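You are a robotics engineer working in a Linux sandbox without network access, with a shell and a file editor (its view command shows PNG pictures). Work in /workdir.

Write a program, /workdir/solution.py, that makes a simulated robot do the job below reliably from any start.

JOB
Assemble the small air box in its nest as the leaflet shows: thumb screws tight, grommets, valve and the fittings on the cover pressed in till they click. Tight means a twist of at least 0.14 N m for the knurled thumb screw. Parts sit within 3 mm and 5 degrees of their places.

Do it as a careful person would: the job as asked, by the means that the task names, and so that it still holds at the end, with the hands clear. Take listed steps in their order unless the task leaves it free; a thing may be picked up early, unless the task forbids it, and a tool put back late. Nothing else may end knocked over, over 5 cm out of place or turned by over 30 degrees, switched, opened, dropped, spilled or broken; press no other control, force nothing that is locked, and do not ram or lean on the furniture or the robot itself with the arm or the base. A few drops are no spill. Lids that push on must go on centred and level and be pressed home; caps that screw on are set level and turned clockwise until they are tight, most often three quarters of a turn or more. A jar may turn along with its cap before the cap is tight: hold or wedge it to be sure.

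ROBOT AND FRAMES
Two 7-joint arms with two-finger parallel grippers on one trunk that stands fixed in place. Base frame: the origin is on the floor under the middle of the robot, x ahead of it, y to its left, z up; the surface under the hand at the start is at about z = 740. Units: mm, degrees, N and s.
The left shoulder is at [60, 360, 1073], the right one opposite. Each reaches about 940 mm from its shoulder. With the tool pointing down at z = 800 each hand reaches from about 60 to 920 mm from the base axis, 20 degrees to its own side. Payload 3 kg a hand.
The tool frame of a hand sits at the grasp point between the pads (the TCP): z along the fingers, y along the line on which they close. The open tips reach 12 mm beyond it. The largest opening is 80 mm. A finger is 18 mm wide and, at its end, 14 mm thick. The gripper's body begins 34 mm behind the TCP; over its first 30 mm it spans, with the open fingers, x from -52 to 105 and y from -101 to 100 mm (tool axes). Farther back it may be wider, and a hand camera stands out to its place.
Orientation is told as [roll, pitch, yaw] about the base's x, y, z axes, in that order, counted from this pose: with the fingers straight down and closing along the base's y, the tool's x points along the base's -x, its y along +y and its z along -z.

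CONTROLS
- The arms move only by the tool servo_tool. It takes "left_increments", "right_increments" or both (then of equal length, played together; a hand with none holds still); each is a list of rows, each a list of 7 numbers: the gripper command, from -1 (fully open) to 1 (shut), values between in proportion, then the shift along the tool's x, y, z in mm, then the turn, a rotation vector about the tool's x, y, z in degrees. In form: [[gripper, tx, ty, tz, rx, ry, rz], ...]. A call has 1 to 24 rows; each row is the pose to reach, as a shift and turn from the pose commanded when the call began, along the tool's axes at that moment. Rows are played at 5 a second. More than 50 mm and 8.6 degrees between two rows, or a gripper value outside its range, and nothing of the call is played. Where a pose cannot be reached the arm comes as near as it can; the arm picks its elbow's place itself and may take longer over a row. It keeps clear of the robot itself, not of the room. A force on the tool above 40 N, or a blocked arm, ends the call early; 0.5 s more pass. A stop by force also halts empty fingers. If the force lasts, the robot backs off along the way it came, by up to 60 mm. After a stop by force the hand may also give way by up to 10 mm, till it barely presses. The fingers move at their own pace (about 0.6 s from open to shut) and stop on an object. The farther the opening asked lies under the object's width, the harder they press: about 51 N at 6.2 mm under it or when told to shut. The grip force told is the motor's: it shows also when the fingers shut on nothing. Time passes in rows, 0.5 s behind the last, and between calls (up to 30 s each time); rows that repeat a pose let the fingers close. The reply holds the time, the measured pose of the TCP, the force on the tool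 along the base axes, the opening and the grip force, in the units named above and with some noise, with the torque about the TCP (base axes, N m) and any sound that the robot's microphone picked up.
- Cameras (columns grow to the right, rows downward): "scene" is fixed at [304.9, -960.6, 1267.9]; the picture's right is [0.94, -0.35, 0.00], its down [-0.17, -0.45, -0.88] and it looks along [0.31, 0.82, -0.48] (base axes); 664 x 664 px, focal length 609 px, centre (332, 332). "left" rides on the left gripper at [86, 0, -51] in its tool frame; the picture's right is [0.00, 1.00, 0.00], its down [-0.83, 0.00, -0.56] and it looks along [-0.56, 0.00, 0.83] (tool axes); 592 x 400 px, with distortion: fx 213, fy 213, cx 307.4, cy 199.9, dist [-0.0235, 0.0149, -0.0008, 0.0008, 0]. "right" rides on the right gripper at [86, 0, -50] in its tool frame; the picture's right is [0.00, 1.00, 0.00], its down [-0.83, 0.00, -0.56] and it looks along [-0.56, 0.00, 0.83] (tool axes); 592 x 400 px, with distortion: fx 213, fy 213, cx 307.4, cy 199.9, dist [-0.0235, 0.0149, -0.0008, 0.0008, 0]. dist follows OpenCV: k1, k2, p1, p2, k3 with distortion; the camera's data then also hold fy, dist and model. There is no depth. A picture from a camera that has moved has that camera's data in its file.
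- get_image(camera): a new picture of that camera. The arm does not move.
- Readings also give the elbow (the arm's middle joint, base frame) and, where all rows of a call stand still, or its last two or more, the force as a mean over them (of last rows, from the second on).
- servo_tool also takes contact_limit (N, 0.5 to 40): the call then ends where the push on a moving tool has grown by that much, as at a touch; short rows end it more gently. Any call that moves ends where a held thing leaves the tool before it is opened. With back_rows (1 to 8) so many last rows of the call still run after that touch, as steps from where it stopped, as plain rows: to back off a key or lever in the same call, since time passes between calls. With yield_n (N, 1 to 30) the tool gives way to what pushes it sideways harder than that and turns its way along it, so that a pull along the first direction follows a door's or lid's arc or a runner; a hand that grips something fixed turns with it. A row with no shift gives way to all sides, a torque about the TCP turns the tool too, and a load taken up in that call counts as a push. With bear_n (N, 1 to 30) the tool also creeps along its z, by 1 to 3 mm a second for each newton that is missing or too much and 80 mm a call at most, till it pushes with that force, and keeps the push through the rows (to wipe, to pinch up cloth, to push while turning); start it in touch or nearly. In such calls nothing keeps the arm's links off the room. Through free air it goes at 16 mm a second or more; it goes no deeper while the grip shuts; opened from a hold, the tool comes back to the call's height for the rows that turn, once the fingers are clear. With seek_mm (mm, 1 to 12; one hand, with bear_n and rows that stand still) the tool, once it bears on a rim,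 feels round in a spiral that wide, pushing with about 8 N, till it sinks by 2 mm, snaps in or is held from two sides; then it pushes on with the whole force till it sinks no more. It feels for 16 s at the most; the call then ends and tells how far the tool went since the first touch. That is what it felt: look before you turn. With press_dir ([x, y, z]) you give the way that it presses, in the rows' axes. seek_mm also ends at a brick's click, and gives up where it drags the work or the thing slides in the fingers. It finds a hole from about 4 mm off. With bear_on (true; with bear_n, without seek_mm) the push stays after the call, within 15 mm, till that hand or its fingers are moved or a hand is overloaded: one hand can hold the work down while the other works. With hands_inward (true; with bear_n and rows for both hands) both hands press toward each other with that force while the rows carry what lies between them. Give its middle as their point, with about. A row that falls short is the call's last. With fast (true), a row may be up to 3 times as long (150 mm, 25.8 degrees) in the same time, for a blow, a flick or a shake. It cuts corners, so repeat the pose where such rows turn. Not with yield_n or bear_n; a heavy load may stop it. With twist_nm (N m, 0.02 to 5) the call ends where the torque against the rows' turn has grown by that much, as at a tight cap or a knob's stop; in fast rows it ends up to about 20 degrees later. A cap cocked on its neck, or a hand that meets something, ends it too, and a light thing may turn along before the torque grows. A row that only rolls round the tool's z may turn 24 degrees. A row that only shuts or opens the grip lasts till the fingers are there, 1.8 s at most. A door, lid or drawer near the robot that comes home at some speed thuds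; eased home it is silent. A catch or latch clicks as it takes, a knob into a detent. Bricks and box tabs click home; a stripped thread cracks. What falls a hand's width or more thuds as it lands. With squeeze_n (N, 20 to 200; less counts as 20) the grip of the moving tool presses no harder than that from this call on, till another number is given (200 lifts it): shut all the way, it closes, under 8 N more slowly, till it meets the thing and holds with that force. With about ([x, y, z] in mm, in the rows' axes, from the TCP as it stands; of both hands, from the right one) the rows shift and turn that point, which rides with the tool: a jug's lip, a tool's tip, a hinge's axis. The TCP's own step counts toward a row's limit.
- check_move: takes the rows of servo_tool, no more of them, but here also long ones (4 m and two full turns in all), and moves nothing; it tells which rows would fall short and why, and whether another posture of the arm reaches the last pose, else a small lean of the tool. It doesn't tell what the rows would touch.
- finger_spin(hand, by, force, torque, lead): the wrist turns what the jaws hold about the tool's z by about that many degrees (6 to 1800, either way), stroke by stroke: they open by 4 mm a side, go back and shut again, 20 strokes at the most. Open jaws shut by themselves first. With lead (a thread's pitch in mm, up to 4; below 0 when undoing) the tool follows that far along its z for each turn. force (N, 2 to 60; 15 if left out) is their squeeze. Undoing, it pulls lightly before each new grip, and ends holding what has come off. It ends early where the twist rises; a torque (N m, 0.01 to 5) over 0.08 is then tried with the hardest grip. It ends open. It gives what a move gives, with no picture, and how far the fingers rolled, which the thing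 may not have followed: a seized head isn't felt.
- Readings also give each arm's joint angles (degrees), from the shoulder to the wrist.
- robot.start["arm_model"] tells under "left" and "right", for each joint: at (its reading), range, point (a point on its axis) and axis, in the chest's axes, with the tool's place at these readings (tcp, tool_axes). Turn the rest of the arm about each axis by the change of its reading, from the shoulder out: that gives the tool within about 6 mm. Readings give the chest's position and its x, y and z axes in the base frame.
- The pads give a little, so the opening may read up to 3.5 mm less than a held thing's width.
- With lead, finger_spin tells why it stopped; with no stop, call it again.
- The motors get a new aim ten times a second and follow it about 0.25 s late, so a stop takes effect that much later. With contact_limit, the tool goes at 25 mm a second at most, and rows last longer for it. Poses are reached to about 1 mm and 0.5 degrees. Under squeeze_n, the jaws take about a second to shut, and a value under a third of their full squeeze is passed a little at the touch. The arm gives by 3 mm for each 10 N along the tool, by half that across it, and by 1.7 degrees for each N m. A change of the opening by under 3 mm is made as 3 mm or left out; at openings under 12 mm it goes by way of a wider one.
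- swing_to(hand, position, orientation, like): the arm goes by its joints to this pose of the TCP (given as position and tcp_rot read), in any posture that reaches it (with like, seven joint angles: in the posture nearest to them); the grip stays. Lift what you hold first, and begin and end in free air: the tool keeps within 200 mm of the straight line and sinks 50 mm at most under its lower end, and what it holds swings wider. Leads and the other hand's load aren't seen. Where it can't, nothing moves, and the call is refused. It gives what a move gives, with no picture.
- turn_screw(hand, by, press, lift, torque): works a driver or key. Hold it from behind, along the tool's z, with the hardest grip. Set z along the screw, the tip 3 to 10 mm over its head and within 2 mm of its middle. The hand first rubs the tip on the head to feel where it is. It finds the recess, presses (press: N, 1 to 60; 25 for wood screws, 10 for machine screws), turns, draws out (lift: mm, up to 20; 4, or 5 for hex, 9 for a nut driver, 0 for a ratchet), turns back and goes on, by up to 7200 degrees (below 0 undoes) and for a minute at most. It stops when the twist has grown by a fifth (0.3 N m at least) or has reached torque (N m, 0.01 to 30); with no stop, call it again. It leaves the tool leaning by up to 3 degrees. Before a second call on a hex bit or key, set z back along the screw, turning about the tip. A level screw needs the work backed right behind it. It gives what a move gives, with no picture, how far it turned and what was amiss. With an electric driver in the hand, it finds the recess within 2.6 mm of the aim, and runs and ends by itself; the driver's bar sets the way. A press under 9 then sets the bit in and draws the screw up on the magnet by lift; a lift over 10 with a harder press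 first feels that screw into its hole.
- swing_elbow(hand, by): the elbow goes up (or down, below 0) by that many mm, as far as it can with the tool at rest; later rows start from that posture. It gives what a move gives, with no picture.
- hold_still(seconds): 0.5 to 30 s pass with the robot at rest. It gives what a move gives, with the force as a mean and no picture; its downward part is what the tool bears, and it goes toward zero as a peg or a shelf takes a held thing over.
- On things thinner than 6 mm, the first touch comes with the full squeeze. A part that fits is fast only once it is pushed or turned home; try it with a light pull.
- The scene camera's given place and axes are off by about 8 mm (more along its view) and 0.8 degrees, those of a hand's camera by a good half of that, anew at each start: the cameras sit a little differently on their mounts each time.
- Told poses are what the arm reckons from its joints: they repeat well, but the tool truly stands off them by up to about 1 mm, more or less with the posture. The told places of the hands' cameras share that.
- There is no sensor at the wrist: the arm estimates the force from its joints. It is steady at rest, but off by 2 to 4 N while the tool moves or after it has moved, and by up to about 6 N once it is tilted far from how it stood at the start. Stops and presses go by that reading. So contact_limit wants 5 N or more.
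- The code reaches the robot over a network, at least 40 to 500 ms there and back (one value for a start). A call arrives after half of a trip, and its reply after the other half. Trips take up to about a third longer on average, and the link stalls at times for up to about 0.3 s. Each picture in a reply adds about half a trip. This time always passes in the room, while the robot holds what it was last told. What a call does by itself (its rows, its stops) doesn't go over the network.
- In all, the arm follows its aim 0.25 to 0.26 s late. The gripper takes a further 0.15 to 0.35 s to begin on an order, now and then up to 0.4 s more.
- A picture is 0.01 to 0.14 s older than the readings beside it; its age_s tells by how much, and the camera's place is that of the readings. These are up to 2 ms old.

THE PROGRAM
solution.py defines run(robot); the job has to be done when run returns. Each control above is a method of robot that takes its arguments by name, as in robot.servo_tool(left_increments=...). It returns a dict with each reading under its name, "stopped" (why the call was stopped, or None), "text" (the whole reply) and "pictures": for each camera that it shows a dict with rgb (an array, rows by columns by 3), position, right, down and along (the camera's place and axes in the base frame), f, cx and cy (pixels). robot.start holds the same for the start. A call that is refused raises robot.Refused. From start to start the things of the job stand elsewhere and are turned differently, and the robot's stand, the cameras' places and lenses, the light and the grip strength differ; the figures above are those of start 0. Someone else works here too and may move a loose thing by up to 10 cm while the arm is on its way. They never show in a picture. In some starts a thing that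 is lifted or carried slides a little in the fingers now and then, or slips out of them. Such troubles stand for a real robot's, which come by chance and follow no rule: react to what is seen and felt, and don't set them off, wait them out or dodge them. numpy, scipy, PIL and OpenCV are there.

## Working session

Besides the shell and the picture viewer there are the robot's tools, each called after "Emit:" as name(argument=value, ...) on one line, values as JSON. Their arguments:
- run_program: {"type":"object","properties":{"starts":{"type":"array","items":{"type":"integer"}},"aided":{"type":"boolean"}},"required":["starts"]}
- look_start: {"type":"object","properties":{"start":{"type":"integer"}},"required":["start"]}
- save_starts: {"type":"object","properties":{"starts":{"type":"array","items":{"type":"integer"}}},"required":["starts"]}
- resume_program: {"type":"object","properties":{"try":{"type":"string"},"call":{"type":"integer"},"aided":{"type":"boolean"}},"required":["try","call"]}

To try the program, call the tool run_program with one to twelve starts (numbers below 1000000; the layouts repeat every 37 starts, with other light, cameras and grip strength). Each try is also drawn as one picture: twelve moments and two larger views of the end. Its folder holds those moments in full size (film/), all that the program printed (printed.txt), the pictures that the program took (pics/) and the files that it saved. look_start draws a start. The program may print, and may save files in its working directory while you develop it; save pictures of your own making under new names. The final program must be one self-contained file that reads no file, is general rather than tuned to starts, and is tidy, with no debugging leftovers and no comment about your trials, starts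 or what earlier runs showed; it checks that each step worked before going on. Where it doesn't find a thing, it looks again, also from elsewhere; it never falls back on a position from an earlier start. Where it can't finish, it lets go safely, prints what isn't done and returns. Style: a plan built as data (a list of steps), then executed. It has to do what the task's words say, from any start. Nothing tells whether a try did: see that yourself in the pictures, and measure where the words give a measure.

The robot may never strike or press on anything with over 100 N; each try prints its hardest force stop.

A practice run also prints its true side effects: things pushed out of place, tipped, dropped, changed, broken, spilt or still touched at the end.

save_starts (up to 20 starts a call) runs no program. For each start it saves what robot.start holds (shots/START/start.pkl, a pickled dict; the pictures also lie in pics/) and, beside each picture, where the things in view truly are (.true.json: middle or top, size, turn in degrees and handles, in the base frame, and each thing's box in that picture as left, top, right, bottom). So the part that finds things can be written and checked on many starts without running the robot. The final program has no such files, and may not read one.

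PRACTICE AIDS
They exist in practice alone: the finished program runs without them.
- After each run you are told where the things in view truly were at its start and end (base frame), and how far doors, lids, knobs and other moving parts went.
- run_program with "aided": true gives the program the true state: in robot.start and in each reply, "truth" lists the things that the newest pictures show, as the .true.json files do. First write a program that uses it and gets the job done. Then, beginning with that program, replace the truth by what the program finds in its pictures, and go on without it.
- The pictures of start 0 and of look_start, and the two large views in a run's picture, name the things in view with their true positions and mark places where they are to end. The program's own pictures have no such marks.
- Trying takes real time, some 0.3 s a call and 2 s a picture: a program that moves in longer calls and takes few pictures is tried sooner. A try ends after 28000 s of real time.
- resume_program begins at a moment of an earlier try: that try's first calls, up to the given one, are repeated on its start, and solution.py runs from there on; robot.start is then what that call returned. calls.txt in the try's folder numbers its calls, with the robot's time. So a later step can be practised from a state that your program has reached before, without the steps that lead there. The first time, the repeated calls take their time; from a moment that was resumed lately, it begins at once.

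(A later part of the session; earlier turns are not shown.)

```bash
cd /workdir; cat src/10_geom.py src/20_shape.py src/25_parts.py src/28_hand.py
```

```text
import contextlib
import copy
import functools
import itertools
from collections import Counter
from dataclasses import dataclass
from types import SimpleNamespace

import cv2
import numpy as np
from scipy import ndimage, sparse
from scipy.spatial import KDTree
from scipy.spatial.transform import Rotation

cv2.setNumThreads(1)

# ------------------------------------------------------------------ geometry

X, Y, Z = np.eye(3)
DOWN = np.diag([-1.0, 1.0, -1.0])       # the tool's axes at roll = pitch = yaw = 0
TABLE = 740.0


def unit(v):
    return v / np.maximum(np.linalg.norm(v, axis=-1, keepdims=True), 1e-9)


def turn(axis, degrees):
    return Rotation.from_rotvec(np.multiply.outer(np.radians(degrees), axis)).as_matrix()


def rotvec(R):
    return Rotation.from_matrix(R).as_rotvec(degrees=True)


def angle(a, b):
    return np.degrees(np.arccos(np.clip(np.sum(unit(a) * unit(b), -1), -1, 1)))


def swing(a, b):
    """The least rotation that takes direction a to direction b."""
    axis = np.cross(a, b)
    if np.linalg.norm(axis) < 1e-6:
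        axis = np.cross(a, X if abs(a[0]) < 0.9 else Y)
    return turn(unit(axis), angle(a, b))


def frame(p=(0, 0, 0), R=np.eye(3)):
    T = np.zeros(np.broadcast_shapes(np.shape(p)[:-1], np.shape(R)[:-2]) + (4, 4))
    T[..., :3, :3], T[..., :3, 3], T[..., 3, 3] = R, p, 1
    return T


def flat(x, y, z, yaw=0.0):
    return frame((x, y, z), turn(Z, yaw))


def inverse(T):
    R = np.swapaxes(T[..., :3, :3], -1, -2)
    return frame(-(R @ T[..., :3, 3:])[..., 0], R)


def place(T, points):
    return np.asarray(points, float) @ T[:3, :3].T + T[:3, 3]


def shifted(T, by):
    return frame(T[..., :3, 3] + by, T[..., :3, :3])


def raised(T, by):
    return shifted(T, by * Z)


def twisted(T, R, about):
    """T turned by R about a point."""
    return frame(about + R @ (T[:3, 3] - about), R @ T[:3, :3])


def heading(T):
    return np.degrees(np.arctan2(T[1, 0], T[0, 0]))


def tilt(T):
    return angle(T[..., :3, 2], Z)


def gap(A, B):
    """Distance and angle between two frames."""
    return np.linalg.norm(A[:3, 3] - B[:3, 3]), np.linalg.norm(rotvec(A[:3, :3].T @ B[:3, :3]))


# -------------------------------------------------------------------- shapes

class Piece:
    """A convex body between two polygons. It hides and blocks if solid, and shows edges if drawn."""

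    def __init__(self, low, high, at=(0, 0), T=np.eye(4), solid=True, drawn=True, hole=False, colour=None):
        self.low, self.high = place(T, low + (*at, 0)), place(T, high + (*at, 0))
        self.solid, self.drawn, self.hole, self.colour = solid and not hole, drawn, hole, colour
        self.up = T[:3, 2]
        self.sides = unit(np.cross(np.roll(self.low, -1, 0) - self.low, self.high - self.low))
        self.normals = np.vstack([self.sides, self.up, -self.up])
        self.offsets = np.sum(self.normals * np.vstack([self.low, self.high[0], self.low[0]]), 1)

    def depth(self, points):
        return np.min(self.offsets - points @ self.normals.T, axis=1)

    def wire(self):
        """The corners, and points along the long edges."""
        edges = self.edges(30)
        return np.vstack([self.low, self.high, edges[edges[:, -1] > 20, :3]])

    def edges(self, step):
        """Rows of point, tangent, the two faces' normals and the length that each stands for."""
        up = np.broadcast_to(self.up, self.low.shape)
        sets = [(self.high, np.roll(self.high, -1, 0), up, up if self.hole else self.sides)]
        if not self.hole:
            sets += [(self.low, np.roll(self.low, -1, 0), -up, self.sides),
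                     (self.low, self.high, np.roll(self.sides, 1, 0), self.sides)]
        a, b, n1, n2 = map(np.vstack, zip(*sets))
        length = np.linalg.norm(b - a, axis=1)
        count = np.maximum(1, (length / step + 0.43).astype(int))
        i = np.repeat(np.arange(len(a)), count)
        t = np.concatenate([(np.arange(n) + 0.5) / n for n in count])[:, None]
        return np.c_[a[i] + (b - a)[i] * t, unit(b - a)[i], n1[i], n2[i], (length / count)[i]]

    def surface(self, step):
        """Rows of point and normal, spread over the faces."""
        def spread(a, b, count):
            return a + (b - a) * np.linspace(0, 1, count)[:, None, None]

        def count(a, b):
            return int(np.linalg.norm(a - b, axis=-1).max() / step) + 2

        rows = []
        for i, normal in enumerate(self.sides):
            a, b = np.array([self.low[i], self.high[i]]), np.array([self.low[i - len(self.low) + 1],
                                                                     self.high[i - len(self.low) + 1]])
            rims = spread(a, b, count(a, b))[:-1]
            rows.append((spread(rims[:, 0], rims[:, 1], count(*a)), normal))
        rims = np.vstack([wall[[0, -1]].transpose(1, 0, 2) for wall, _ in rows])
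        for rim, normal in ((rims[:, 0], -self.up), (rims[:, 1], self.up)):
            rows.append((spread(rim, rim.mean(0), count(rim, rim.mean(0))), normal))
        rows = np.vstack([np.c_[p.reshape(-1, 3), np.tile(n, (p.size // 3, 1))] for p, n in rows])
        cells = np.c_[np.round(rows[:, :3] / (0.8 * step)), np.round(rows[:, 3:] @ self.up)]
        return rows[np.sort(np.unique(cells, axis=0, return_index=True)[1])]


def rod(z0, z1, d0, d1=None, sides=24, **options):
    """A cylinder or cone, by its heights and diameters."""
    a = (np.arange(sides) + 0.5) * 2 * np.pi / sides
    ring = np.c_[np.cos(a), np.sin(a), 0 * a] / (1 + np.cos(np.pi / sides))
    return Piece(ring * d0 + z0 * Z, ring * (d1 or d0) + z1 * Z, **options)


def slab(z0, z1, lx, ly, corner=0.0, taper=0.0, **options):
    """A block, by its heights and sides; its corners may be round and its top smaller."""
    def outline(less, z):
        points = []
        for k, sign in enumerate(((1, 1), (-1, 1), (-1, -1), (1, -1))):
            for a in np.radians(90 * k + np.linspace(0, 90, 5 if corner else 1)):
                middle = np.multiply(sign, (lx / 2 - corner - less, ly / 2 - corner - less))
                points.append((middle[0] + corner * np.cos(a), middle[1] + corner * np.sin(a), z))
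        return np.array(points)
    return Piece(outline(0, z0), outline(taper, z1), **options)


def bore(z, d, deep=30, **options):
    return rod(z - deep, z, d, hole=True, **options)


def window(z, lx, ly, corner=0.0, deep=1, **options):
    return slab(z - deep, z, lx, ly, corner, hole=True, **options)


def lathe(*steps):
    """Rods stacked along z; each step is (height of its top, diameter[, top diameter])."""
    return [rod(z0, *step) for z0, step in zip([0] + [s[0] for s in steps], steps)]


ALONG_X = frame(R=turn(Y, 90))          # lays a piece's z along x; its "at" is then (-z, y)


class Shape:
    """A rigid thing: samples of its edges and its surface, and the planes that bound it."""

    def __init__(self, pieces, step=2.0):
        self.solids, self.holes = [p for p in pieces if p.solid], [p for p in pieces if p.hole]
        self.normals = np.vstack([p.normals for p in self.solids])
        self.offsets = np.concatenate([p.offsets for p in self.solids])
        self.firsts = np.cumsum([0] + [len(p.offsets) for p in self.solids[:-1]])
        drawn = [(p, p.edges(step)) for p in pieces if p.drawn]
        rows = np.vstack([e for _, e in drawn])
        holes = np.concatenate([[p.hole] * len(e) for p, e in drawn])
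        keep = self.depth(rows[:, :3] + 0.2 * unit(rows[:, 6:9] + rows[:, 9:12])) < 0
        for a, b in ((6, 9), (9, 6)):       # where pieces join flush there is no edge
            keep &= holes | (self.depth(rows[:, :3] + 0.4 * rows[:, a:a + 3] - 0.1 * rows[:, b:b + 3]) < 0) \
                | (np.sum(rows[:, 6:9] * rows[:, 9:12], 1) > 0.8)
        self.points, self.tangents, self.face1, self.face2, self.lengths = np.split(rows[keep], [3, 6, 9, 12], 1)
        self.lengths = self.lengths[:, 0]
        self.sharp = holes[keep] | (np.sum(self.face1 * self.face2, 1) < 0.8)
        faces = [(p, p.surface(max(step, 2.5))) for p in self.solids]
        rows = np.vstack([s for _, s in faces])
        outer = self.depth(rows[:, :3] + 0.3 * rows[:, 3:]) < 0
        self.skin, self.skin_normals = rows[outer, :3], rows[outer, 3:]
        self.skin_colours = np.array([p.colour or "" for p, s in faces for _ in s])[outer]
        self.middle = (self.skin.min(0) + self.skin.max(0)) / 2
        self.radius = np.linalg.norm(self.skin - self.middle, axis=1).max()

    def depth(self, points):
        """How far points lie inside the shape (below 0: outside)."""
        return np.max([p.depth(points) for p in self.solids], axis=0)

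    def blocks(self, points, deeper):
        """Which points lie that deep in the shape, and not in one of its holes."""
        inside = self.depth(points) > deeper
        for hole in self.holes:
            inside[inside] = hole.depth(points[inside]) < -deeper
        return inside

    def hides(self, points, eye, slack=0.3):
        """Which points the shape hides from the eye (both in the shape's frame)."""
        if not len(points):
            return np.zeros(0, bool)
        normals, room = self.normals.astype("f4"), (self.offsets - slack - self.normals @ eye).astype("f4")
        closing = (points - eye).astype("f4") @ normals.T
        t = room / np.where(np.abs(closing) < 1e-6, np.float32(1e-6), closing)
        enter = np.maximum.reduceat(np.where(closing <= -1e-6, t, np.float32(0)), self.firsts, axis=1)
        leave = np.minimum.reduceat(np.where(closing > -1e-6, t, np.float32(1)), self.firsts, axis=1)
        return np.any(enter < leave, axis=1)

    def outline(self, eye):
        """The edge samples that the eye sees, and which of them are on the silhouette."""
        sight = eye - self.points
        front1, front2 = np.sum(self.face1 * sight, 1) > 0, np.sum(self.face2 * sight, 1) > 0
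        i = np.flatnonzero((front1 != front2) | (self.sharp & front1))
        i = i[~self.hides(self.points[i], eye)]
        return i, (front1 != front2)[i]


# --------------------------------------------------------------------- parts
# A part's z points up once it is fitted, and its origin is the middle of its underside.

SIGNS = (1, -1)
LUGS = [(70 * a, 77.1 * b) for a in SIGNS for b in SIGNS]
EARS = [(-118, -34), (118, -34), (118, 34)]
VALVE_BOSS, BUNG_BOSS, ELBOW_BOSS, SENSOR_BOSS, TUBE = (-55.9, -22.1), (-47.3, 27.6), (-57.6, -23.3), (-12.1, -18.1), (46, 0)


def walls(z0, z1, lx, ly, thick):
    """Four unseen walls inside a rectangle."""
    return [slab(z0, z1, lx - 6, thick, at=(0, s * (ly - thick) / 2), drawn=False) for s in SIGNS] \
        + [slab(z0, z1, thick, ly - 6, at=(s * (lx - thick) / 2, 0), drawn=False) for s in SIGNS]


def housing():
    pieces = [slab(7.7, 9.5, 178, 118, drawn=False), slab(59, 62, 195.7, 135.7, 11.8, solid=False), window(62, 174.5, 114.5, 7),
              rod(9.5, 19.3, 19.3, at=VALVE_BOSS), bore(19.3, 10.9, at=VALVE_BOSS),
              rod(-121, -88, 34, T=ALONG_X, at=(-33, 24)),
              *walls(9.5, 59, 180, 120, 3), *walls(59, 62, 195.7, 135.7, 10.6)]
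    for at in LUGS:
        pieces += [rod(45, 62.2, 17.5, at=at, sides=16), bore(62.2, 4.4, at=at, sides=16)]
    for x, y in EARS:
        pieces += [rod(21, 24.8, 29.8, at=(x, y)), bore(24.8, 15.5, at=(x, y)),
                   slab(21, 24.8, 28, 25, at=(np.sign(x) * 104, y), drawn=False),
                   slab(24.8, 36, 13, 25, at=(np.sign(x) * 96.5, y), drawn=False)]
    for x, s in itertools.product((-74, -21.2, -14.8, 30, 74), SIGNS):
        pieces.append(slab(9.5, 33.3, 2.7, 7, at=(x, s * 53.8)))
    return pieces


def cover():
    pieces = [slab(0, 7, 195.6, 135.6, 11.7), slab(7, 22.7, 180, 120, 11, taper=5), rod(22.7, 57.6, 44, at=TUBE),
              bore(57.6, 41.2, at=TUBE), slab(22.7, 31.7, 18.3, 24.1, 2, at=SENSOR_BOSS),
              window(31.7, 9.4, 13.5, deep=14, at=SENSOR_BOSS)]
    for at in LUGS:
        pieces += [rod(0, 10, 17.2, at=at, sides=16), bore(10, 6.1, at=at, sides=16)]
    for at in (BUNG_BOSS, ELBOW_BOSS):
        pieces += [rod(22.7, 31.5, 19, 16, at=at, sides=16), bore(31.5, 11.6, at=at, sides=16)]
    return pieces


def grid():
    pieces = [slab(0, 8.6, 171.1, 111.1, 6.7, solid=False), window(8.6, 164.1, 104.1, 3), slab(0, 9, 164, 10.7),
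              *walls(0, 8.6, 171.1, 111.1, 3.5)]
    for s in SIGNS:
        pieces += [slab(0, 8, 2.5, 104, at=(s * 27.9, 0)), slab(0, 6, 1.8, 104, at=(s * 57.6, 0))]
        pieces += [slab(0, 6, 54, 1.8, at=(s * 55, t * 27.8)) for t in SIGNS]
    return pieces


def nest():
    """The nest and the two trays that are screwed down behind it, in the housing's frame."""
    pieces = [slab(0, 7.7, 282, 150.2, 7, colour="steel"),
              *(slab(7.7, 22, 10, 20, at=at, drawn=False) for at in ((-96, -5), (96, 0))),
              *(slab(7.7, 24, 30, 10, at=np.sign(at) * (62, 65.5), drawn=False) for at in LUGS),
              slab(0, 19.3, 289.7, 95.9, 6, at=(0, 165.3), colour="blue"), slab(0, 12.3, 249.8, 95.7, 6, at=(290, 165.2), colour="blue"),
              window(12.3, 114.3, 3.6, deep=12, at=(231.8, 137.1)), window(12.3, 9.6, 13.6, deep=12, at=(198.2, 183.1)),
              bore(12.3, 13, at=(254, 185), sides=16)]
    for y, row in ((142.3, (15, 15, 15, 8.7, 8.7, 8.7)), (188.3, (11, 6.1, 6.1, 6.1, 6.1, 12.9))):
        pieces += [bore(19.3, d, at=(48 * k - 120, y), sides=16) for k, d in enumerate(row)]
    return pieces


def leaflet():
    """The leaflet on its stand, with some of its printed lines."""
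    def strip(y0, y1, z):
        return np.array([(210, y1, z), (-210, y1, z), (-210, y0, z), (210, y0, z)])

    sheet = frame((0, 0, 5.3), turn(X, 60))
    return [Piece(strip(-2.5, 200, 0), strip(149, 153, 262.5), drawn=False), window(0, 420, 297, at=(0, 148.5), T=sheet),
            window(0, 402, 87, at=(0, 51.5), T=sheet), window(0, 160.8, 87, at=(-40.2, 51.5), T=sheet)]


def room():
    """The back wall and the two cartons at it, in the housing's frame."""
    return [slab(0, 500, 1500, 20, at=(0, 447)), slab(0, 119, 142, 180, T=flat(610.3, 321.5, 0, 93.7), colour="card"),
            slab(0, 85, 130, 200, T=flat(-601.2, 330.8, 0, 83), colour="card")]


SHAPES = {
    "housing": Shape(housing(), 3),
    "nest": Shape(nest(), 4),
    "leaflet": Shape(leaflet(), 10),
    "room": Shape(room(), 25),
    "cover": Shape(cover(), 3),
    "grid": Shape(grid(), 3),
    "filter": Shape([slab(0, 19.9, 167.2, 106.2, 4, colour="paper"), slab(19.9, 22.7, 185.8, 125.7, 7.8, solid=False),
                     window(22.7, 161.8, 103.8, 3), *walls(19.9, 22.7, 185.8, 125.7, 11.5),
                     slab(19.9, 24.4, 110, 50, drawn=False), slab(22.7, 36, 50.9, 10.5)], 3),
    "baffle": Shape([slab(0, 21.4, 2.5, 111.5), slab(13.6, 22, 11.5, 39.2)]),
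    "grommet": Shape(lathe((10.1, 13), (18, 21.6)) + [bore(18, 9.1)]),
    "bush": Shape(lathe((17.1, 7.2), (25, 13.4)) + [bore(25, 5.4)]),
    "valve": Shape(lathe((8, 9.2), (18, 15.5)) + [bore(18, 8.5)]),
    "screw": Shape(lathe((16.2, 4.9), (32.6, 11), (43, 21.3))),
    "bung": Shape(lathe((8, 10.5), (10, 19), (21, 15.7))),
    "straightener": Shape(lathe((13.5, 39.2), (26, 11.9))),
    "cap": Shape(lathe((1.5, 55.1), (12, 51.1), (26.2, 41.3))),
    "elbow": Shape(lathe((8, 10.8), (10, 18.7), (27.5, 15.7), (30.5, 15.7, 10.7))
                   + [rod(0, 25.8, 10.6, T=ALONG_X, at=(-21.9, 0))]),
    "sensor": Shape([slab(0, 11.1, 12.6, 8.6), slab(11.1, 24.1, 26, 18.1), slab(14.5, 23.1, 14.1, 14.1, at=(20, 0), colour="blue")]),
}

# ------------------------------------------------------- the hand and its room

CAMERA = np.array([86.2, 0, -50.4])     # in the tool frame
TIP = 12.0                              # how far the fingers reach beyond the TCP


def finger_boxes(opening):
    """The fingers as boxes (low corner, high corner) in the tool frame."""
    return np.array([((-x, y0, z0), (x, y1, z1))
                     for x, inner, outer, z0, z1 in ((9, 0, 14, -6, TIP), (10, 4, 20, -16, -6), (10.5, 8, 27, -34, -16))
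                     for y0, y1 in ((opening / 2 + inner, opening / 2 + outer), (-opening / 2 - outer, -opening / 2 - inner))])


def box_points(box, step):
    points = np.stack(np.meshgrid(*(np.linspace(a, b, int(np.ceil((b - a) / step)) + 1) for a, b in zip(*box))), -1)
    return points[np.any((points == box[0]) | (points == box[1]), -1)]


@functools.cache
def finger_points(opening):
    return np.vstack([box_points(box, 3.0 if box[1, 2] == TIP else 5.0) for box in finger_boxes(opening)])


BODY_BOXES = (      # the gripper's body, the camera and the wrist, each with a spacing for its points
    (((-16, -92, -41), (16, 92, -34)), 11), (((-21, -101, -100), (21, 101, -49)), 14),
    (((-52, -15, -68), (-30, 15, -44)), 12), (((70, -15, -58), (86, 15, -44)), 12), (((86, -15, -78), (99, 15, -53)), 12),
    (((32, -8, -100), (74, 8, -72)), 14), (((-44, -88, -165), (44, 88, -118)), 32), (((-52, -52, -270), (52, 52, -185)), 35))
BODY = np.vstack([box_points(box, step) for box, step in BODY_BOXES])


def fingertips(point, leans):
    """Tool poses, turned every way, that put the shut fingertips on a point: flat, or with an edge where the hand leans."""
    R = (turn(Z, np.arange(0, 360, 15))[:, None] @ turn(Y, np.array(leans)) @ DOWN).reshape(-1, 3, 3)
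    return frame(point - TIP * R[:, :, 2] + 9 * np.sign(R[:, 2:, 0].round(2)) * R[:, :, 0], R)


class Relief:
    """The height of the highest thing over each square millimetre of the bench."""

    def __init__(self, things=(), corner=(100, -900), heights=None):
        self.corner = np.array(corner)
        self.heights = np.full((1100, 1900), TABLE, "f4") if heights is None else heights
        self._grown = {0: self.heights}
        for thing in things:
            for piece in thing.shape.solids:
                self.add(piece, thing.pose)

    def near(self, point, things=(), reach=330):
        """The part of the relief around a point, with more things in it."""
        low = np.maximum(np.round(point[:2] - self.corner).astype(int) - reach, 0)
        return Relief(things, self.corner + low, self.heights[low[0]:, low[1]:][:2 * reach, :2 * reach].copy())

    def add(self, piece, pose):
        corners = place(pose, np.vstack([piece.low, piece.high]))[:, :2] - self.corner
        (i0, j0), (i1, j1) = np.clip([corners.min(0), corners.max(0) + 2], 0, self.heights.shape).astype(int)
        normals = piece.normals @ pose[:3, :3].T
        x, y = np.ogrid[i0:i1, j0:j1]
        top, bottom = np.full((i1 - i0, j1 - j0), np.inf), -np.inf
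        for (a, b, c), offset in zip(normals, piece.offsets + normals @ pose[:3, 3]):
            z = (offset - a * (x + self.corner[0]) - b * (y + self.corner[1])) / (c if abs(c) > 1e-6 else 1e-6)
            top, bottom = (np.minimum(top, z), bottom) if c >= -1e-6 else (top, np.maximum(bottom, z))
        self.heights[i0:i1, j0:j1] = np.maximum(self.heights[i0:i1, j0:j1], np.where(top >= bottom, top, TABLE))

    def grown(self, within):
        """The greatest heights within so many mm."""
        if within not in self._grown:
            self._grown[within] = cv2.dilate(self.heights, np.ones((2 * within + 1,) * 2, "u1"))
        return self._grown[within]

    def at(self, points, within=0):
        i, j = ((points[..., k] - self.corner[k] + 0.5).astype("i4").clip(0, self.heights.shape[k] - 1) for k in (0, 1))
        return self.grown(within)[i, j]

    def spare(self, poses, points, within):
        """For each pose, how far the points that ride on it stay above the relief."""
        spare, points = np.zeros(len(poses)), np.c_[points, np.ones(len(points))].T.astype("f4")
        poses = shifted(poses, -np.r_[self.corner, 0]).astype("f4")
        for first in range(0, len(poses), 100):
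            x, y, z = (poses[first:first + 100, k] @ points for k in range(3))
            below = cv2.remap(self.grown(within), y, x, cv2.INTER_NEAREST, borderMode=cv2.BORDER_REPLICATE)
            spare[first:first + 100] = np.min(z - below, 1)
        return spare

    def crowding(self, poses, points, grades):
        """For each pose, the price of the first grade (mm beside, mm below, price) that the points keep."""
        prices, i = np.full(len(poses), np.inf), np.arange(len(poses))
        i = i[self.spare(poses, points[::11], grades[-1][0]) > grades[-1][1]]
        for beside, below, price in reversed(grades):
            i = i[self.spare(poses[i], points, beside) > below]
            prices[i] = price
        return prices


BODY_GRADES = ((12, 6, 0), (8, 3.5, 0.4), (4, 1.5, 1.5))
FINGER_GRADES = ((4, 1.4, 0), (2, 0.9, 0.5), (1, 0.7, 1.5), (0, 0.3, 4))
```

```bash
cd /workdir; cat src/30_view.py src/40_arm.py
```

```text
# ------------------------------------------------------------------ pictures

def sample(image, uv, how=cv2.INTER_LINEAR):
    """The image's values at pixel positions (0 outside it)."""
    at = np.asarray(uv, "f4").reshape(-1, 2)
    padded = np.pad(at, ((0, -len(at) % 256 or 256), (0, 0))).reshape(-1, 256, 2)
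    values = cv2.remap(image, padded, None, how).reshape(-1, *image.shape[2:])
    return values[:len(at)].reshape(uv.shape[:-1] + image.shape[2:])


class Rig:
    """The corrections to an arm's told places: of its camera on the tool, and of the tool in the room."""

    def __init__(self):
        self.mount, self.offset = np.eye(4), np.zeros(3)


class View:
    """A picture from a hand's camera, with the told pose of the tool."""

    def __init__(self, picture, rig, tool, opening):
        self.rgb, self.rig, self.tool, self.opening = picture["rgb"], rig, tool, opening
        u, _, vt = np.linalg.svd(np.array([picture[k] for k in ("right", "down", "along")], float).T)
        self.camera = frame(CAMERA, tool[:3, :3].T @ u @ vt)
        self.f = np.array([picture["f"], picture.get("fy", picture["f"])], float)
        self.centre = np.array([picture["cx"], picture["cy"]], float)
        self.dist = np.array(picture.get("dist", [0] * 5), float)
        self._edges = self._free = self._colours = None

    @property
    def pose(self):
        pose = self.tool @ self.camera @ self.rig.mount
        pose[:3, 3] += self.rig.offset
        return pose

    @property
    def eye(self):
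        return self.pose[:3, 3]

    def from_tool(self, squash=1.0):
        """The same view in the frame of the camera's hand, whose jaws may squash things to a share of their width."""
        view = copy.copy(self)
        view.tool = frame(-self.rig.offset, np.diag([1, squash, 1]))
        return view

    def project(self, points):
        pose = self.pose
        q = (points - pose[:3, 3]) @ pose[:3, :3]
        z = np.maximum(q[..., 2], 1e-3)
        x, y = np.clip(q[..., 0] / z, -2.5, 2.5), np.clip(q[..., 1] / z, -2.5, 2.5)
        k1, k2, p1, p2, k3 = self.dist
        r2 = x * x + y * y
        radial = 1 + r2 * (k1 + r2 * (k2 + r2 * k3))
        return np.stack([x * radial + 2 * p1 * x * y + p2 * (r2 + 2 * x * x),
                         y * radial + p1 * (r2 + 2 * y * y) + 2 * p2 * x * y], -1) * self.f + self.centre

    @property
    def free(self):
        """Where the picture is not covered by the camera's own hand."""
        if self._free is None:
            covered = np.ones(self.rgb.shape[:2], "u1")
            covered[1:352, 1:-1] = 0
            for box in finger_boxes(self.opening):
                corners = self.from_tool().project(np.array(list(itertools.product(*box.T))))
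                cv2.fillConvexPoly(covered, cv2.convexHull(np.round(corners).astype("i4")), 1)
            self._free = 1 - cv2.dilate(covered, np.ones((5, 5), "u1"))
        return self._free

    def shows(self, points):
        return sample(self.free, self.project(points), cv2.INTER_NEAREST) > 0

    def edges(self, uv=None):
        """The relative contrast at pixels, as a vector at twice the gradient's angle."""
        if self._edges is None:
            image = cv2.GaussianBlur(self.rgb.astype("f4"), (0, 0), 0.6)
            gx, gy = (cv2.Scharr(image, -1, *d, scale=1 / 32) for d in ((1, 0), (0, 1)))
            doubled = np.dstack([(gx * gx - gy * gy).mean(2), (2 * gx * gy).mean(2)])
            level = cv2.blur(image.mean(2), (5, 5)) + 60
            doubled /= (np.sqrt(np.hypot(doubled[..., 0], doubled[..., 1]) + 1e-6) * level)[..., None]
            self._edges = (doubled * 1e4).astype("i2")
        return (self._edges if uv is None else sample(self._edges, uv)) * np.float32(1e-4)

    def colours(self, uv=None):
        """The colours at pixels, relative to the bare table in the same light."""
        if self._colours is None:
            image = cv2.GaussianBlur(self.rgb.astype("f4"), (0, 0), 0.7)
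            grey = image[:260:4, ::4].reshape(-1, 3)
            grey = grey[grey.min(1) >= min(0.72, np.percentile(grey.min(1) / (grey.max(1) + 1), 90)) * grey.max(1)]
            image /= np.median(grey[grey.sum(1) >= np.percentile(grey.sum(1), 60)], 0) + 1
            light = cv2.morphologyEx(cv2.blur(image.max(2), (5, 5)), cv2.MORPH_CLOSE, np.ones((51, 51), "u1"))
            self._colours = (160 * image / cv2.blur(light, (15, 15)).clip(0.65, 1.2)[..., None]).clip(0, 255).astype("u1")
        return (self._colours if uv is None else sample(self._colours, uv)) / np.float32(160)


FAINT = 0.02        # the relative contrast at which an edge counts half


@dataclass(eq=False)
class Thing:
    kind: str
    shape: Shape
    pose: np.ndarray
    score: float = 0.0

    @property
    def middle(self):
        return place(self.pose, self.shape.middle)

    @property
    def skin(self):
        return place(self.pose, self.shape.skin)

    def at(self, pose):
        return Thing(self.kind, self.shape, pose, self.score)

    def hides(self, points, eye):
        back = inverse(self.pose)
        sight, middle = unit(points - eye), self.middle - eye
        near = np.flatnonzero((np.linalg.norm(np.cross(sight, middle), axis=1) < self.shape.radius)
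                              & (np.linalg.norm(points - eye, axis=1) > np.linalg.norm(middle) - self.shape.radius))
        hidden = np.zeros(len(points), bool)
        hidden[near] = self.shape.hides(place(back, points[near]), place(back, eye))
        return hidden


def seen_edges(thing, view, others=()):
    """The thing's edge samples that a view should show, and the weight of each."""
    i, silhouette = thing.shape.outline(place(inverse(thing.pose), view.eye))
    points = place(thing.pose, thing.shape.points[i])
    keep = view.shows(points)
    for other in others:
        keep[keep] = ~other.hides(points[keep], view.eye)
    return i[keep], (thing.shape.lengths[i] * np.where(silhouette, 1.0, 0.6))[keep]


def edge_pixels(thing, view, i):
    """Edge samples as points, pixels, normals in the picture and pixels per mm along those normals."""
    points = place(thing.pose, thing.shape.points[i])
    uv = view.project(points)
    slopes = np.stack([view.project(points + 0.1 * axis) - uv for axis in (X, Y, Z)], -1) * 10
    along = unit(np.einsum("nij,nj->ni", slopes, thing.shape.tangents[i] @ thing.pose[:3, :3].T))
    normals = np.c_[-along[:, 1], along[:, 0]]
    return points, uv, normals, np.einsum("ni,nij->nj", normals, slopes)


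def doubled(normals):
    return np.stack([normals[..., 0] ** 2 - normals[..., 1] ** 2, 2 * normals[..., 0] * normals[..., 1]], -1)


def match_edges(thing, view, i, reach):
    """Looks for each edge sample across its line: its point, pixels per mm, offset in pixels and strength."""
    points, uv, normals, slopes = edge_pixels(thing, view, i)
    steps = np.arange(-np.ceil(reach) - 1, np.ceil(reach) + 2)
    contrast = np.sum(view.edges(uv[:, None] + normals[:, None] * steps[:, None])
                      * doubled(normals)[:, None], -1).clip(0)
    before, here, after = contrast[:, :-2], contrast[:, 1:-1], contrast[:, 2:]
    strength = np.where((here >= before) & (here > after), here ** 2 / (here ** 2 + FAINT ** 2), 0)
    offsets = steps[1:-1] + 0.5 * (after - before) / np.maximum(2 * here - before - after, 1e-6)
    best = np.argmax(strength * (0.3 + here) / (1 + (offsets / (0.6 * reach)) ** 2), axis=1)
    rows = np.arange(len(i))
    return points, slopes, offsets[rows, best].clip(-reach - 1, reach + 1), strength[rows, best]


def robust_solve(J, offsets, weights, scale, prior, wish=0.0):
    """Least squares with outliers weighed down; prior is each unknown's stiffness toward its wish."""
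    x = np.zeros(J.shape[1])
    for _ in range(3):
        w = weights / (1 + ((offsets - J @ x) / scale) ** 2) ** 2
        x = np.linalg.solve(J.T @ (J * w[:, None]) + np.diag(prior), J.T @ (w * offsets) + prior * wish)
    return x


def motion_rows(points, slopes, about):
    """Pixels per mm of shift and per degree of turn about a point."""
    return np.c_[slopes, np.radians(np.cross(points - about, slopes))]


def nudged(T, x, about):
    return shifted(twisted(T, turn(unit(x[3:]), np.linalg.norm(x[3:])), about), x[:3])


ANY_WAY = np.array([1, 1, 1, 0.1, 0.1, 0.1]) * 0.3      # stiffness against shifts and turns in a fit
LEVEL = np.array([0.3, 0.3, 0.3, 1e9, 1e9, 0.03])
RESTING = np.array([0.3, 0.3, 1e9, 1e9, 1e9, 0.03])
SLIDING = np.array([1, 1, 1e9, 1e9, 1e9, 1])
NEARLY = np.array([3, 3, 10, 1e9, 1e9, 3])
IN_JAWS = np.array([6, 3, 1.5, 1, 0.15, 1])             # in the tool frame


def fit(thing, views, others=(), reaches=(6, 4, 3, 2, 1.5), stiff=ANY_WAY, anchor=None):
    """The thing moved onto the edges in the views, and drawn toward the anchor's pose if there is one.
    Its score is the share of its edges that are there."""
    thing = thing.at(thing.pose)
    others = [o for o in others if o is not thing]
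    seen = looked_from = None
    for reach in reaches:
        if seen is None or gap(looked_from, thing.pose)[0] > 3 or gap(looked_from, thing.pose)[1] > 4:
            seen, looked_from = [(v, *seen_edges(thing, v, others)) for v in views], thing.pose
            seen = [s for s in seen if len(s[1]) > 5]
        if not seen:
            thing.score = 0.0
            return thing
        points, slopes, offsets, strength = map(np.concatenate,
                                                zip(*(match_edges(thing, v, i, reach) for v, i, _ in seen)))
        weights = np.concatenate([w for _, _, w in seen])
        J = motion_rows(points, slopes, thing.middle)
        wish = np.r_[anchor.middle - thing.middle, rotvec(anchor.pose[:3, :3] @ thing.pose[:3, :3].T)] if anchor else 0.0
        x = robust_solve(J, offsets, weights * strength, max(0.7 * reach, 1.0), stiff, wish)
        thing.pose = nudged(thing.pose, x, thing.middle)
    thing.score = np.sum(weights * strength * np.exp(-0.5 * ((offsets - J @ x) / 0.8) ** 2)) / (weights.sum() + 15)
    return thing


def pad_edges():
    """Edges of the dark pads on the open fingers, in the tool frame."""
    lines = np.array([((9, 41.5, 9.4), (9, 47, 9.4)), ((9, 49.1, -4), (9, 49.1, 7)),
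                      ((-9, 41.5, -5.2), (-9, 46.5, -5.2)), ((6, 48.2, -5.6), (-7, 48.2, -5.6))])
    a, b = np.concatenate([lines, lines * (1, -1, 1)]).transpose(1, 0, 2)
    points = a + (b - a) * np.linspace(0, 1, 5)[:, None, None]
    return Thing("pads", SimpleNamespace(points=points.reshape(-1, 3), tangents=np.tile(unit(b - a), (5, 1))), np.eye(4))


def calibrate(things, views, reaches=(18, 15, 12, 10, 8, 6, 5, 5, 4, 3, 2, 2, 1.5)):
    """Fits things that rest on the table as one, together with the rigs of the views, which also show the pads."""
    rigs, about, pads = list(dict.fromkeys(v.rig for v in views)), things[0].middle, pad_edges()
    prior = np.concatenate([RESTING] + [[15.0] * 3 + [300.0] * 3 + [150.0] * 3] * len(rigs))
    seen = [(t, v, *seen_edges(t, v, [o for o in things if o is not t])) for t in things for v in views]
    seen, on_pads = [s for s in seen if len(s[2]) > 20], []
    for rig in rigs:
        view = next(v for v in views if v.rig is rig).from_tool()
        view.rgb, view._edges = sum(v.rgb / np.float32(sum(w.rig is rig for w in views)) for v in views if v.rig is rig), None
        on_pads.append((pads, view, np.arange(len(pads.shape.points)), 100))
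    for reach in reaches:
        rows = []
        for thing, view, i, weights in seen + on_pads * (reach < 6):
            if thing is pads:
                view.tool = frame(-view.rig.offset)
            points, slopes, offsets, strength = match_edges(thing, view, i, reach)
            J, k = np.zeros((len(i), len(prior))), 6 + 9 * rigs.index(view.rig)
            J[:, k:k + 6] = -motion_rows(place(inverse(view.pose), points), slopes @ view.pose[:3, :3], 0)
            if thing is not pads:
                J[:, :6], J[:, k + 6:k + 9] = motion_rows(points, slopes, about), -slopes
            rows.append((J, offsets, weights * strength))
        wish = np.concatenate([np.zeros(6)] + [-np.r_[rig.mount[:3, 3], rotvec(rig.mount[:3, :3]), rig.offset] for rig in rigs])
        x = robust_solve(*map(np.concatenate, zip(*rows)), max(0.7 * reach, 1.0), prior, wish)
        for thing in things:
            thing.pose = nudged(thing.pose, x[:6], about)
        for rig, step in zip(rigs, x[6:].reshape(-1, 9)):
            rig.mount, rig.offset = rig.mount @ nudged(np.eye(4), step[:6], np.zeros(3)), rig.offset + step[6:]
    for view in views:
        view._free = None

# ---------------------------------------------------------------------- arms

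class Chain:
    """An arm with its elbow up. A posture is the forearm's bearing and dip and the three angles of the wrist."""

    def __init__(self, start, side):
        model = start["arm_model"][side]
        points, axes, tcp = (np.array(model[key]) for key in ("point", "axis", "tcp"))
        self.shoulder = start["chest position"] + points[1] @ start["chest axes"]
        self.upper, self.fore = np.linalg.norm(points[3] - points[[1, 4]], axis=1)
        self.crank = np.degrees(np.arcsin(np.linalg.norm(np.cross(unit(points[4] - points[3]), axes[4]))))
        self.length, self.offset = abs((tcp - points[5]) @ axes[6]), np.linalg.norm(np.cross(tcp - points[5], axes[6]))
        self.side, self.sense = np.sign(self.shoulder[1]), np.sign(axes[6] @ model["tool_axes"][2])
        self.rolls = np.sort(self.sense * np.array(model["range"][6]))

    def solve(self, poses):
        """The postures for tool poses, and about how many degrees each is from a limit (below 0: out of reach)."""
        along = poses[:, :3, 2]
        hub = poses[:, :3, 3] - self.length * along - self.shoulder
        out = unit(hub * (1, 1, 0))
        for _ in range(10):
            wrist = hub - self.offset * out
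            span, bearing = np.linalg.norm(wrist, axis=1), np.arctan2(wrist[:, 1], wrist[:, 0])
            corner = np.arccos(np.clip((span ** 2 + self.fore ** 2 - self.upper ** 2) / (2 * span * self.fore), -1, 1))
            dip = corner - np.arcsin(wrist[:, 2] / span) + np.radians(self.crank)
            forearm = np.c_[np.cos(dip) * np.cos(bearing), np.cos(dip) * np.sin(bearing), -np.sin(dip)]
            out = forearm + out * (self.offset * np.cos(dip) / np.hypot(wrist[:, 0], wrist[:, 1]))[:, None]
            out = unit(out - along * np.sum(out * along, 1, keepdims=True))
        bearing, dip, hinge = np.degrees(bearing), np.degrees(dip), np.cross(out, along)[:, None]
        before, after = (hinge @ turn(Z, bearing) @ turn(Y, 90 + dip))[:, 0], (hinge @ poses[:, :3, :3])[:, 0]
        twist, bend, roll = np.degrees([np.arctan2(-before[:, 0], before[:, 1]),
                                        np.arctan2(np.sum(forearm * out, 1), np.sum(forearm * along, 1)),
                                        np.arctan2(after[:, 0], after[:, 1])])
        roll = (roll - self.rolls.mean() + 180) % 360 + self.rolls.mean() - 180
        room = np.min([roll - self.rolls[0] - 3, self.rolls[1] - 3 - roll, 130 - abs(twist), bend - abs(twist) / 9, 160 - bend,
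                       (self.upper + self.fore - 2 - span) / 2, (span - 220) / 2,
                       (self.side * poses[:, 1, 3] + 300) / 4, (self.side * (hub + self.shoulder)[:, 1] + 190) / 4,
                       90 - 30 * np.linalg.norm(hub - self.offset * out - wrist, axis=1)], axis=0)
        return np.c_[bearing, dip, twist, bend, roll], room

    def sweep(self, A, B):
        """Poses from A (left out) to B along the straight way, with the wrist's joints turning evenly."""
        a, b = self.solve(np.array([A, B]))[0]
        for count in itertools.count(int(gap(A, B)[0] / 45) + 1):
            t = np.linspace(0, 1, count + 1)[:, None]
            bearing, dip, twist, bend, roll = (a + (b - a) * t).T
            R = turn(Z, bearing) @ turn(Y, 90 + dip) @ turn(Z, twist) @ turn(Y, bend) @ turn(Z, roll)
            if np.linalg.norm(rotvec(R[1:] @ np.swapaxes(R[:-1], 1, 2)), axis=1).max() < 8 and abs(b - a).max() < 10 * count:
                return list(frame(A[:3, 3] + (B[:3, 3] - A[:3, 3]) * t, R)[1:])


def between(A, B, mm=45.0, degrees=8.0):
    """Poses from A (left out) to B along the straight way."""
    distance, turned = gap(A, B)
    t = np.linspace(0, 1, int(np.ceil(max(distance / mm, turned / degrees, 1))) + 1)[1:, None]
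    way = Rotation.from_rotvec(rotvec(A[:3, :3].T @ B[:3, :3]) * t, degrees=True).as_matrix()
    return list(frame(A[:3, 3] + (B[:3, 3] - A[:3, 3]) * t, A[:3, :3] @ way))


class Setback(Exception):
    """Something did not go as planned."""


class Lost(Setback):
    """A part is no longer in the hand."""


class DeadEnd(Setback):
    """Trying again would not help."""


CLICKS = {"snap", "click"}


class Arm:
    """An arm and its hand. What the hand holds is a thing whose pose is in the tool frame."""

    def __init__(self, robot, side, heard):
        self.robot, self.side, self.heard = robot, side, heard
        self.chain, self.rig = Chain(robot.start, side), Rig()
        self.held, self.width, self.gripped = None, 0.0, 0.0     # also how wide it is there, and the opening that held it
        self.home = frame((360, self.chain.side * 470, 1010), DOWN)
        self.read(robot.start)
        self.asked, self.first_joints = self.opening, self.joints

    @property
    def pose(self):
        return shifted(self.told, self.rig.offset)

    @property
    def parked(self):
        return gap(self.pose, self.home)[0] < 20

    @property
    def holding(self):
        return self.grip_force > 2 and self.opening > self.gripped - 3

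    def read(self, reply):
        rpy = Rotation.from_euler("xyz", reply[self.side + "_tcp_rot"], degrees=True)
        self.told = frame(reply[self.side + "_position"], rpy.as_matrix() @ DOWN)
        self.opening, self.grip_force, self.torque, self.elbow, self.joints = (
            reply[self.side + key] for key in ("_gripper_width", "_finger_force", "_ft_torque", "_elbow", "_joint angles"))
        self.trouble = reply.get("stopped") or next((key for key in reply if "out of reach" in key), "")
        self.heard |= {word for word in CLICKS | {"pop"} if word in str(reply.get("heard"))}
        self.reply = reply

    def rows(self, poses):
        steps = inverse(self.pose) @ np.array(poses)
        rows = np.c_[np.full(len(steps), 1 - self.asked / 40), steps[:, :3, 3], rotvec(steps[:, :3, :3])]
        return {self.side + "_increments": rows.tolist()}

    def play(self, poses, opening=None, **options):
        """Runs through the poses. False if the arm was stopped or fell short."""
        self.asked = self.asked if opening is None else float(np.clip(opening, 0, 80))
        for first in range(0, len(poses), 24):
            self.read(self.robot.servo_tool(**self.rows(poses[first:first + 24]), **options))
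            if self.trouble:
                return False
        return True

    def follow(self, poses, opening=None):
        """Runs through poses in free air and comes to rest at the last. It goes on if the load has only slid."""
        for _ in range(3):
            if self.play(poses + poses[-1:], opening):
                return
            if not ("left the tool" in self.trouble and self.holding):
                break
            here = np.argmin([sum(gap(self.pose, pose)) for pose in poses])
            poses = between(self.pose, poses[here], 30) + poses[here + 1:]
        raise Setback(f"the {self.side} arm stopped: {self.trouble}")

    def move(self, pose, opening=None, speed=150.0):
        self.follow(between(self.pose, pose, speed / 5), opening)

    def settle(self, pose):
        """Goes to a pose close by and takes out what the move leaves over."""
        for _ in range(3):
            if gap(self.pose, pose)[0] > 0.3:
                self.move(pose)

    def feel(self, pose, speed=11.0):
        """Goes slowly to a pose below, or till the hand touches something. Tells by how much it stays too high."""
        self.play(between(self.pose, pose, speed / 5) + [pose], contact_limit=6)
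        return self.pose[2, 3] - pose[2, 3]

    def bear(self, force, rows=6, **options):
        """Pushes straight down with a force. The arm gives twice as much along the tool as across."""
        self.play([self.pose] * rows, bear_n=force, press_dir=unit(-self.pose[2, :3] * (1, 1, 2)).tolist(), **options)

    def spin(self, degrees):
        """Runs a screw in with the fingers. True if it has come to a stop."""
        self.read(self.robot.finger_spin(hand=self.side, by=degrees, force=15, torque=0.18, lead=0.8))
        self.asked = self.opening
        return "twist" in self.trouble

    def roll_to(self, reading):
        """Rolls the hand till its last joint is back at a reading."""
        rolls = np.linspace(0, self.chain.sense * (reading - self.joints[6]), int(abs(reading - self.joints[6]) / 16) + 2)
        self.follow([self.pose @ flat(0, 0, 0, roll) for roll in rolls[1:]])

    def raise_elbow(self):
        """The elbow strays sideways over many moves. This brings it back up, with the tool at rest."""
        aside = turn(Z, self.chain.solve(self.pose[None])[0][0, 0]) @ Y
        for _ in range(2):
            if abs((self.elbow - self.chain.shoulder) @ aside) > 45:
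                self.read(self.robot.swing_elbow(hand=self.side, by=300))

    def unwind(self):
        """At home: takes the arm back to the kind of posture that it began with."""
        self.read(self.robot.swing_to(hand=self.side, position=self.home[:3, 3].tolist(), orientation=[0, 0, 0],
                                      like=self.first_joints))

    def jaws(self, opening, **options):
        self.play([self.pose], opening, **options)

    def look(self):
        picture = self.robot.get_image(camera=self.side)["pictures"][self.side]
        return View(picture, self.rig, self.told, self.opening)
```

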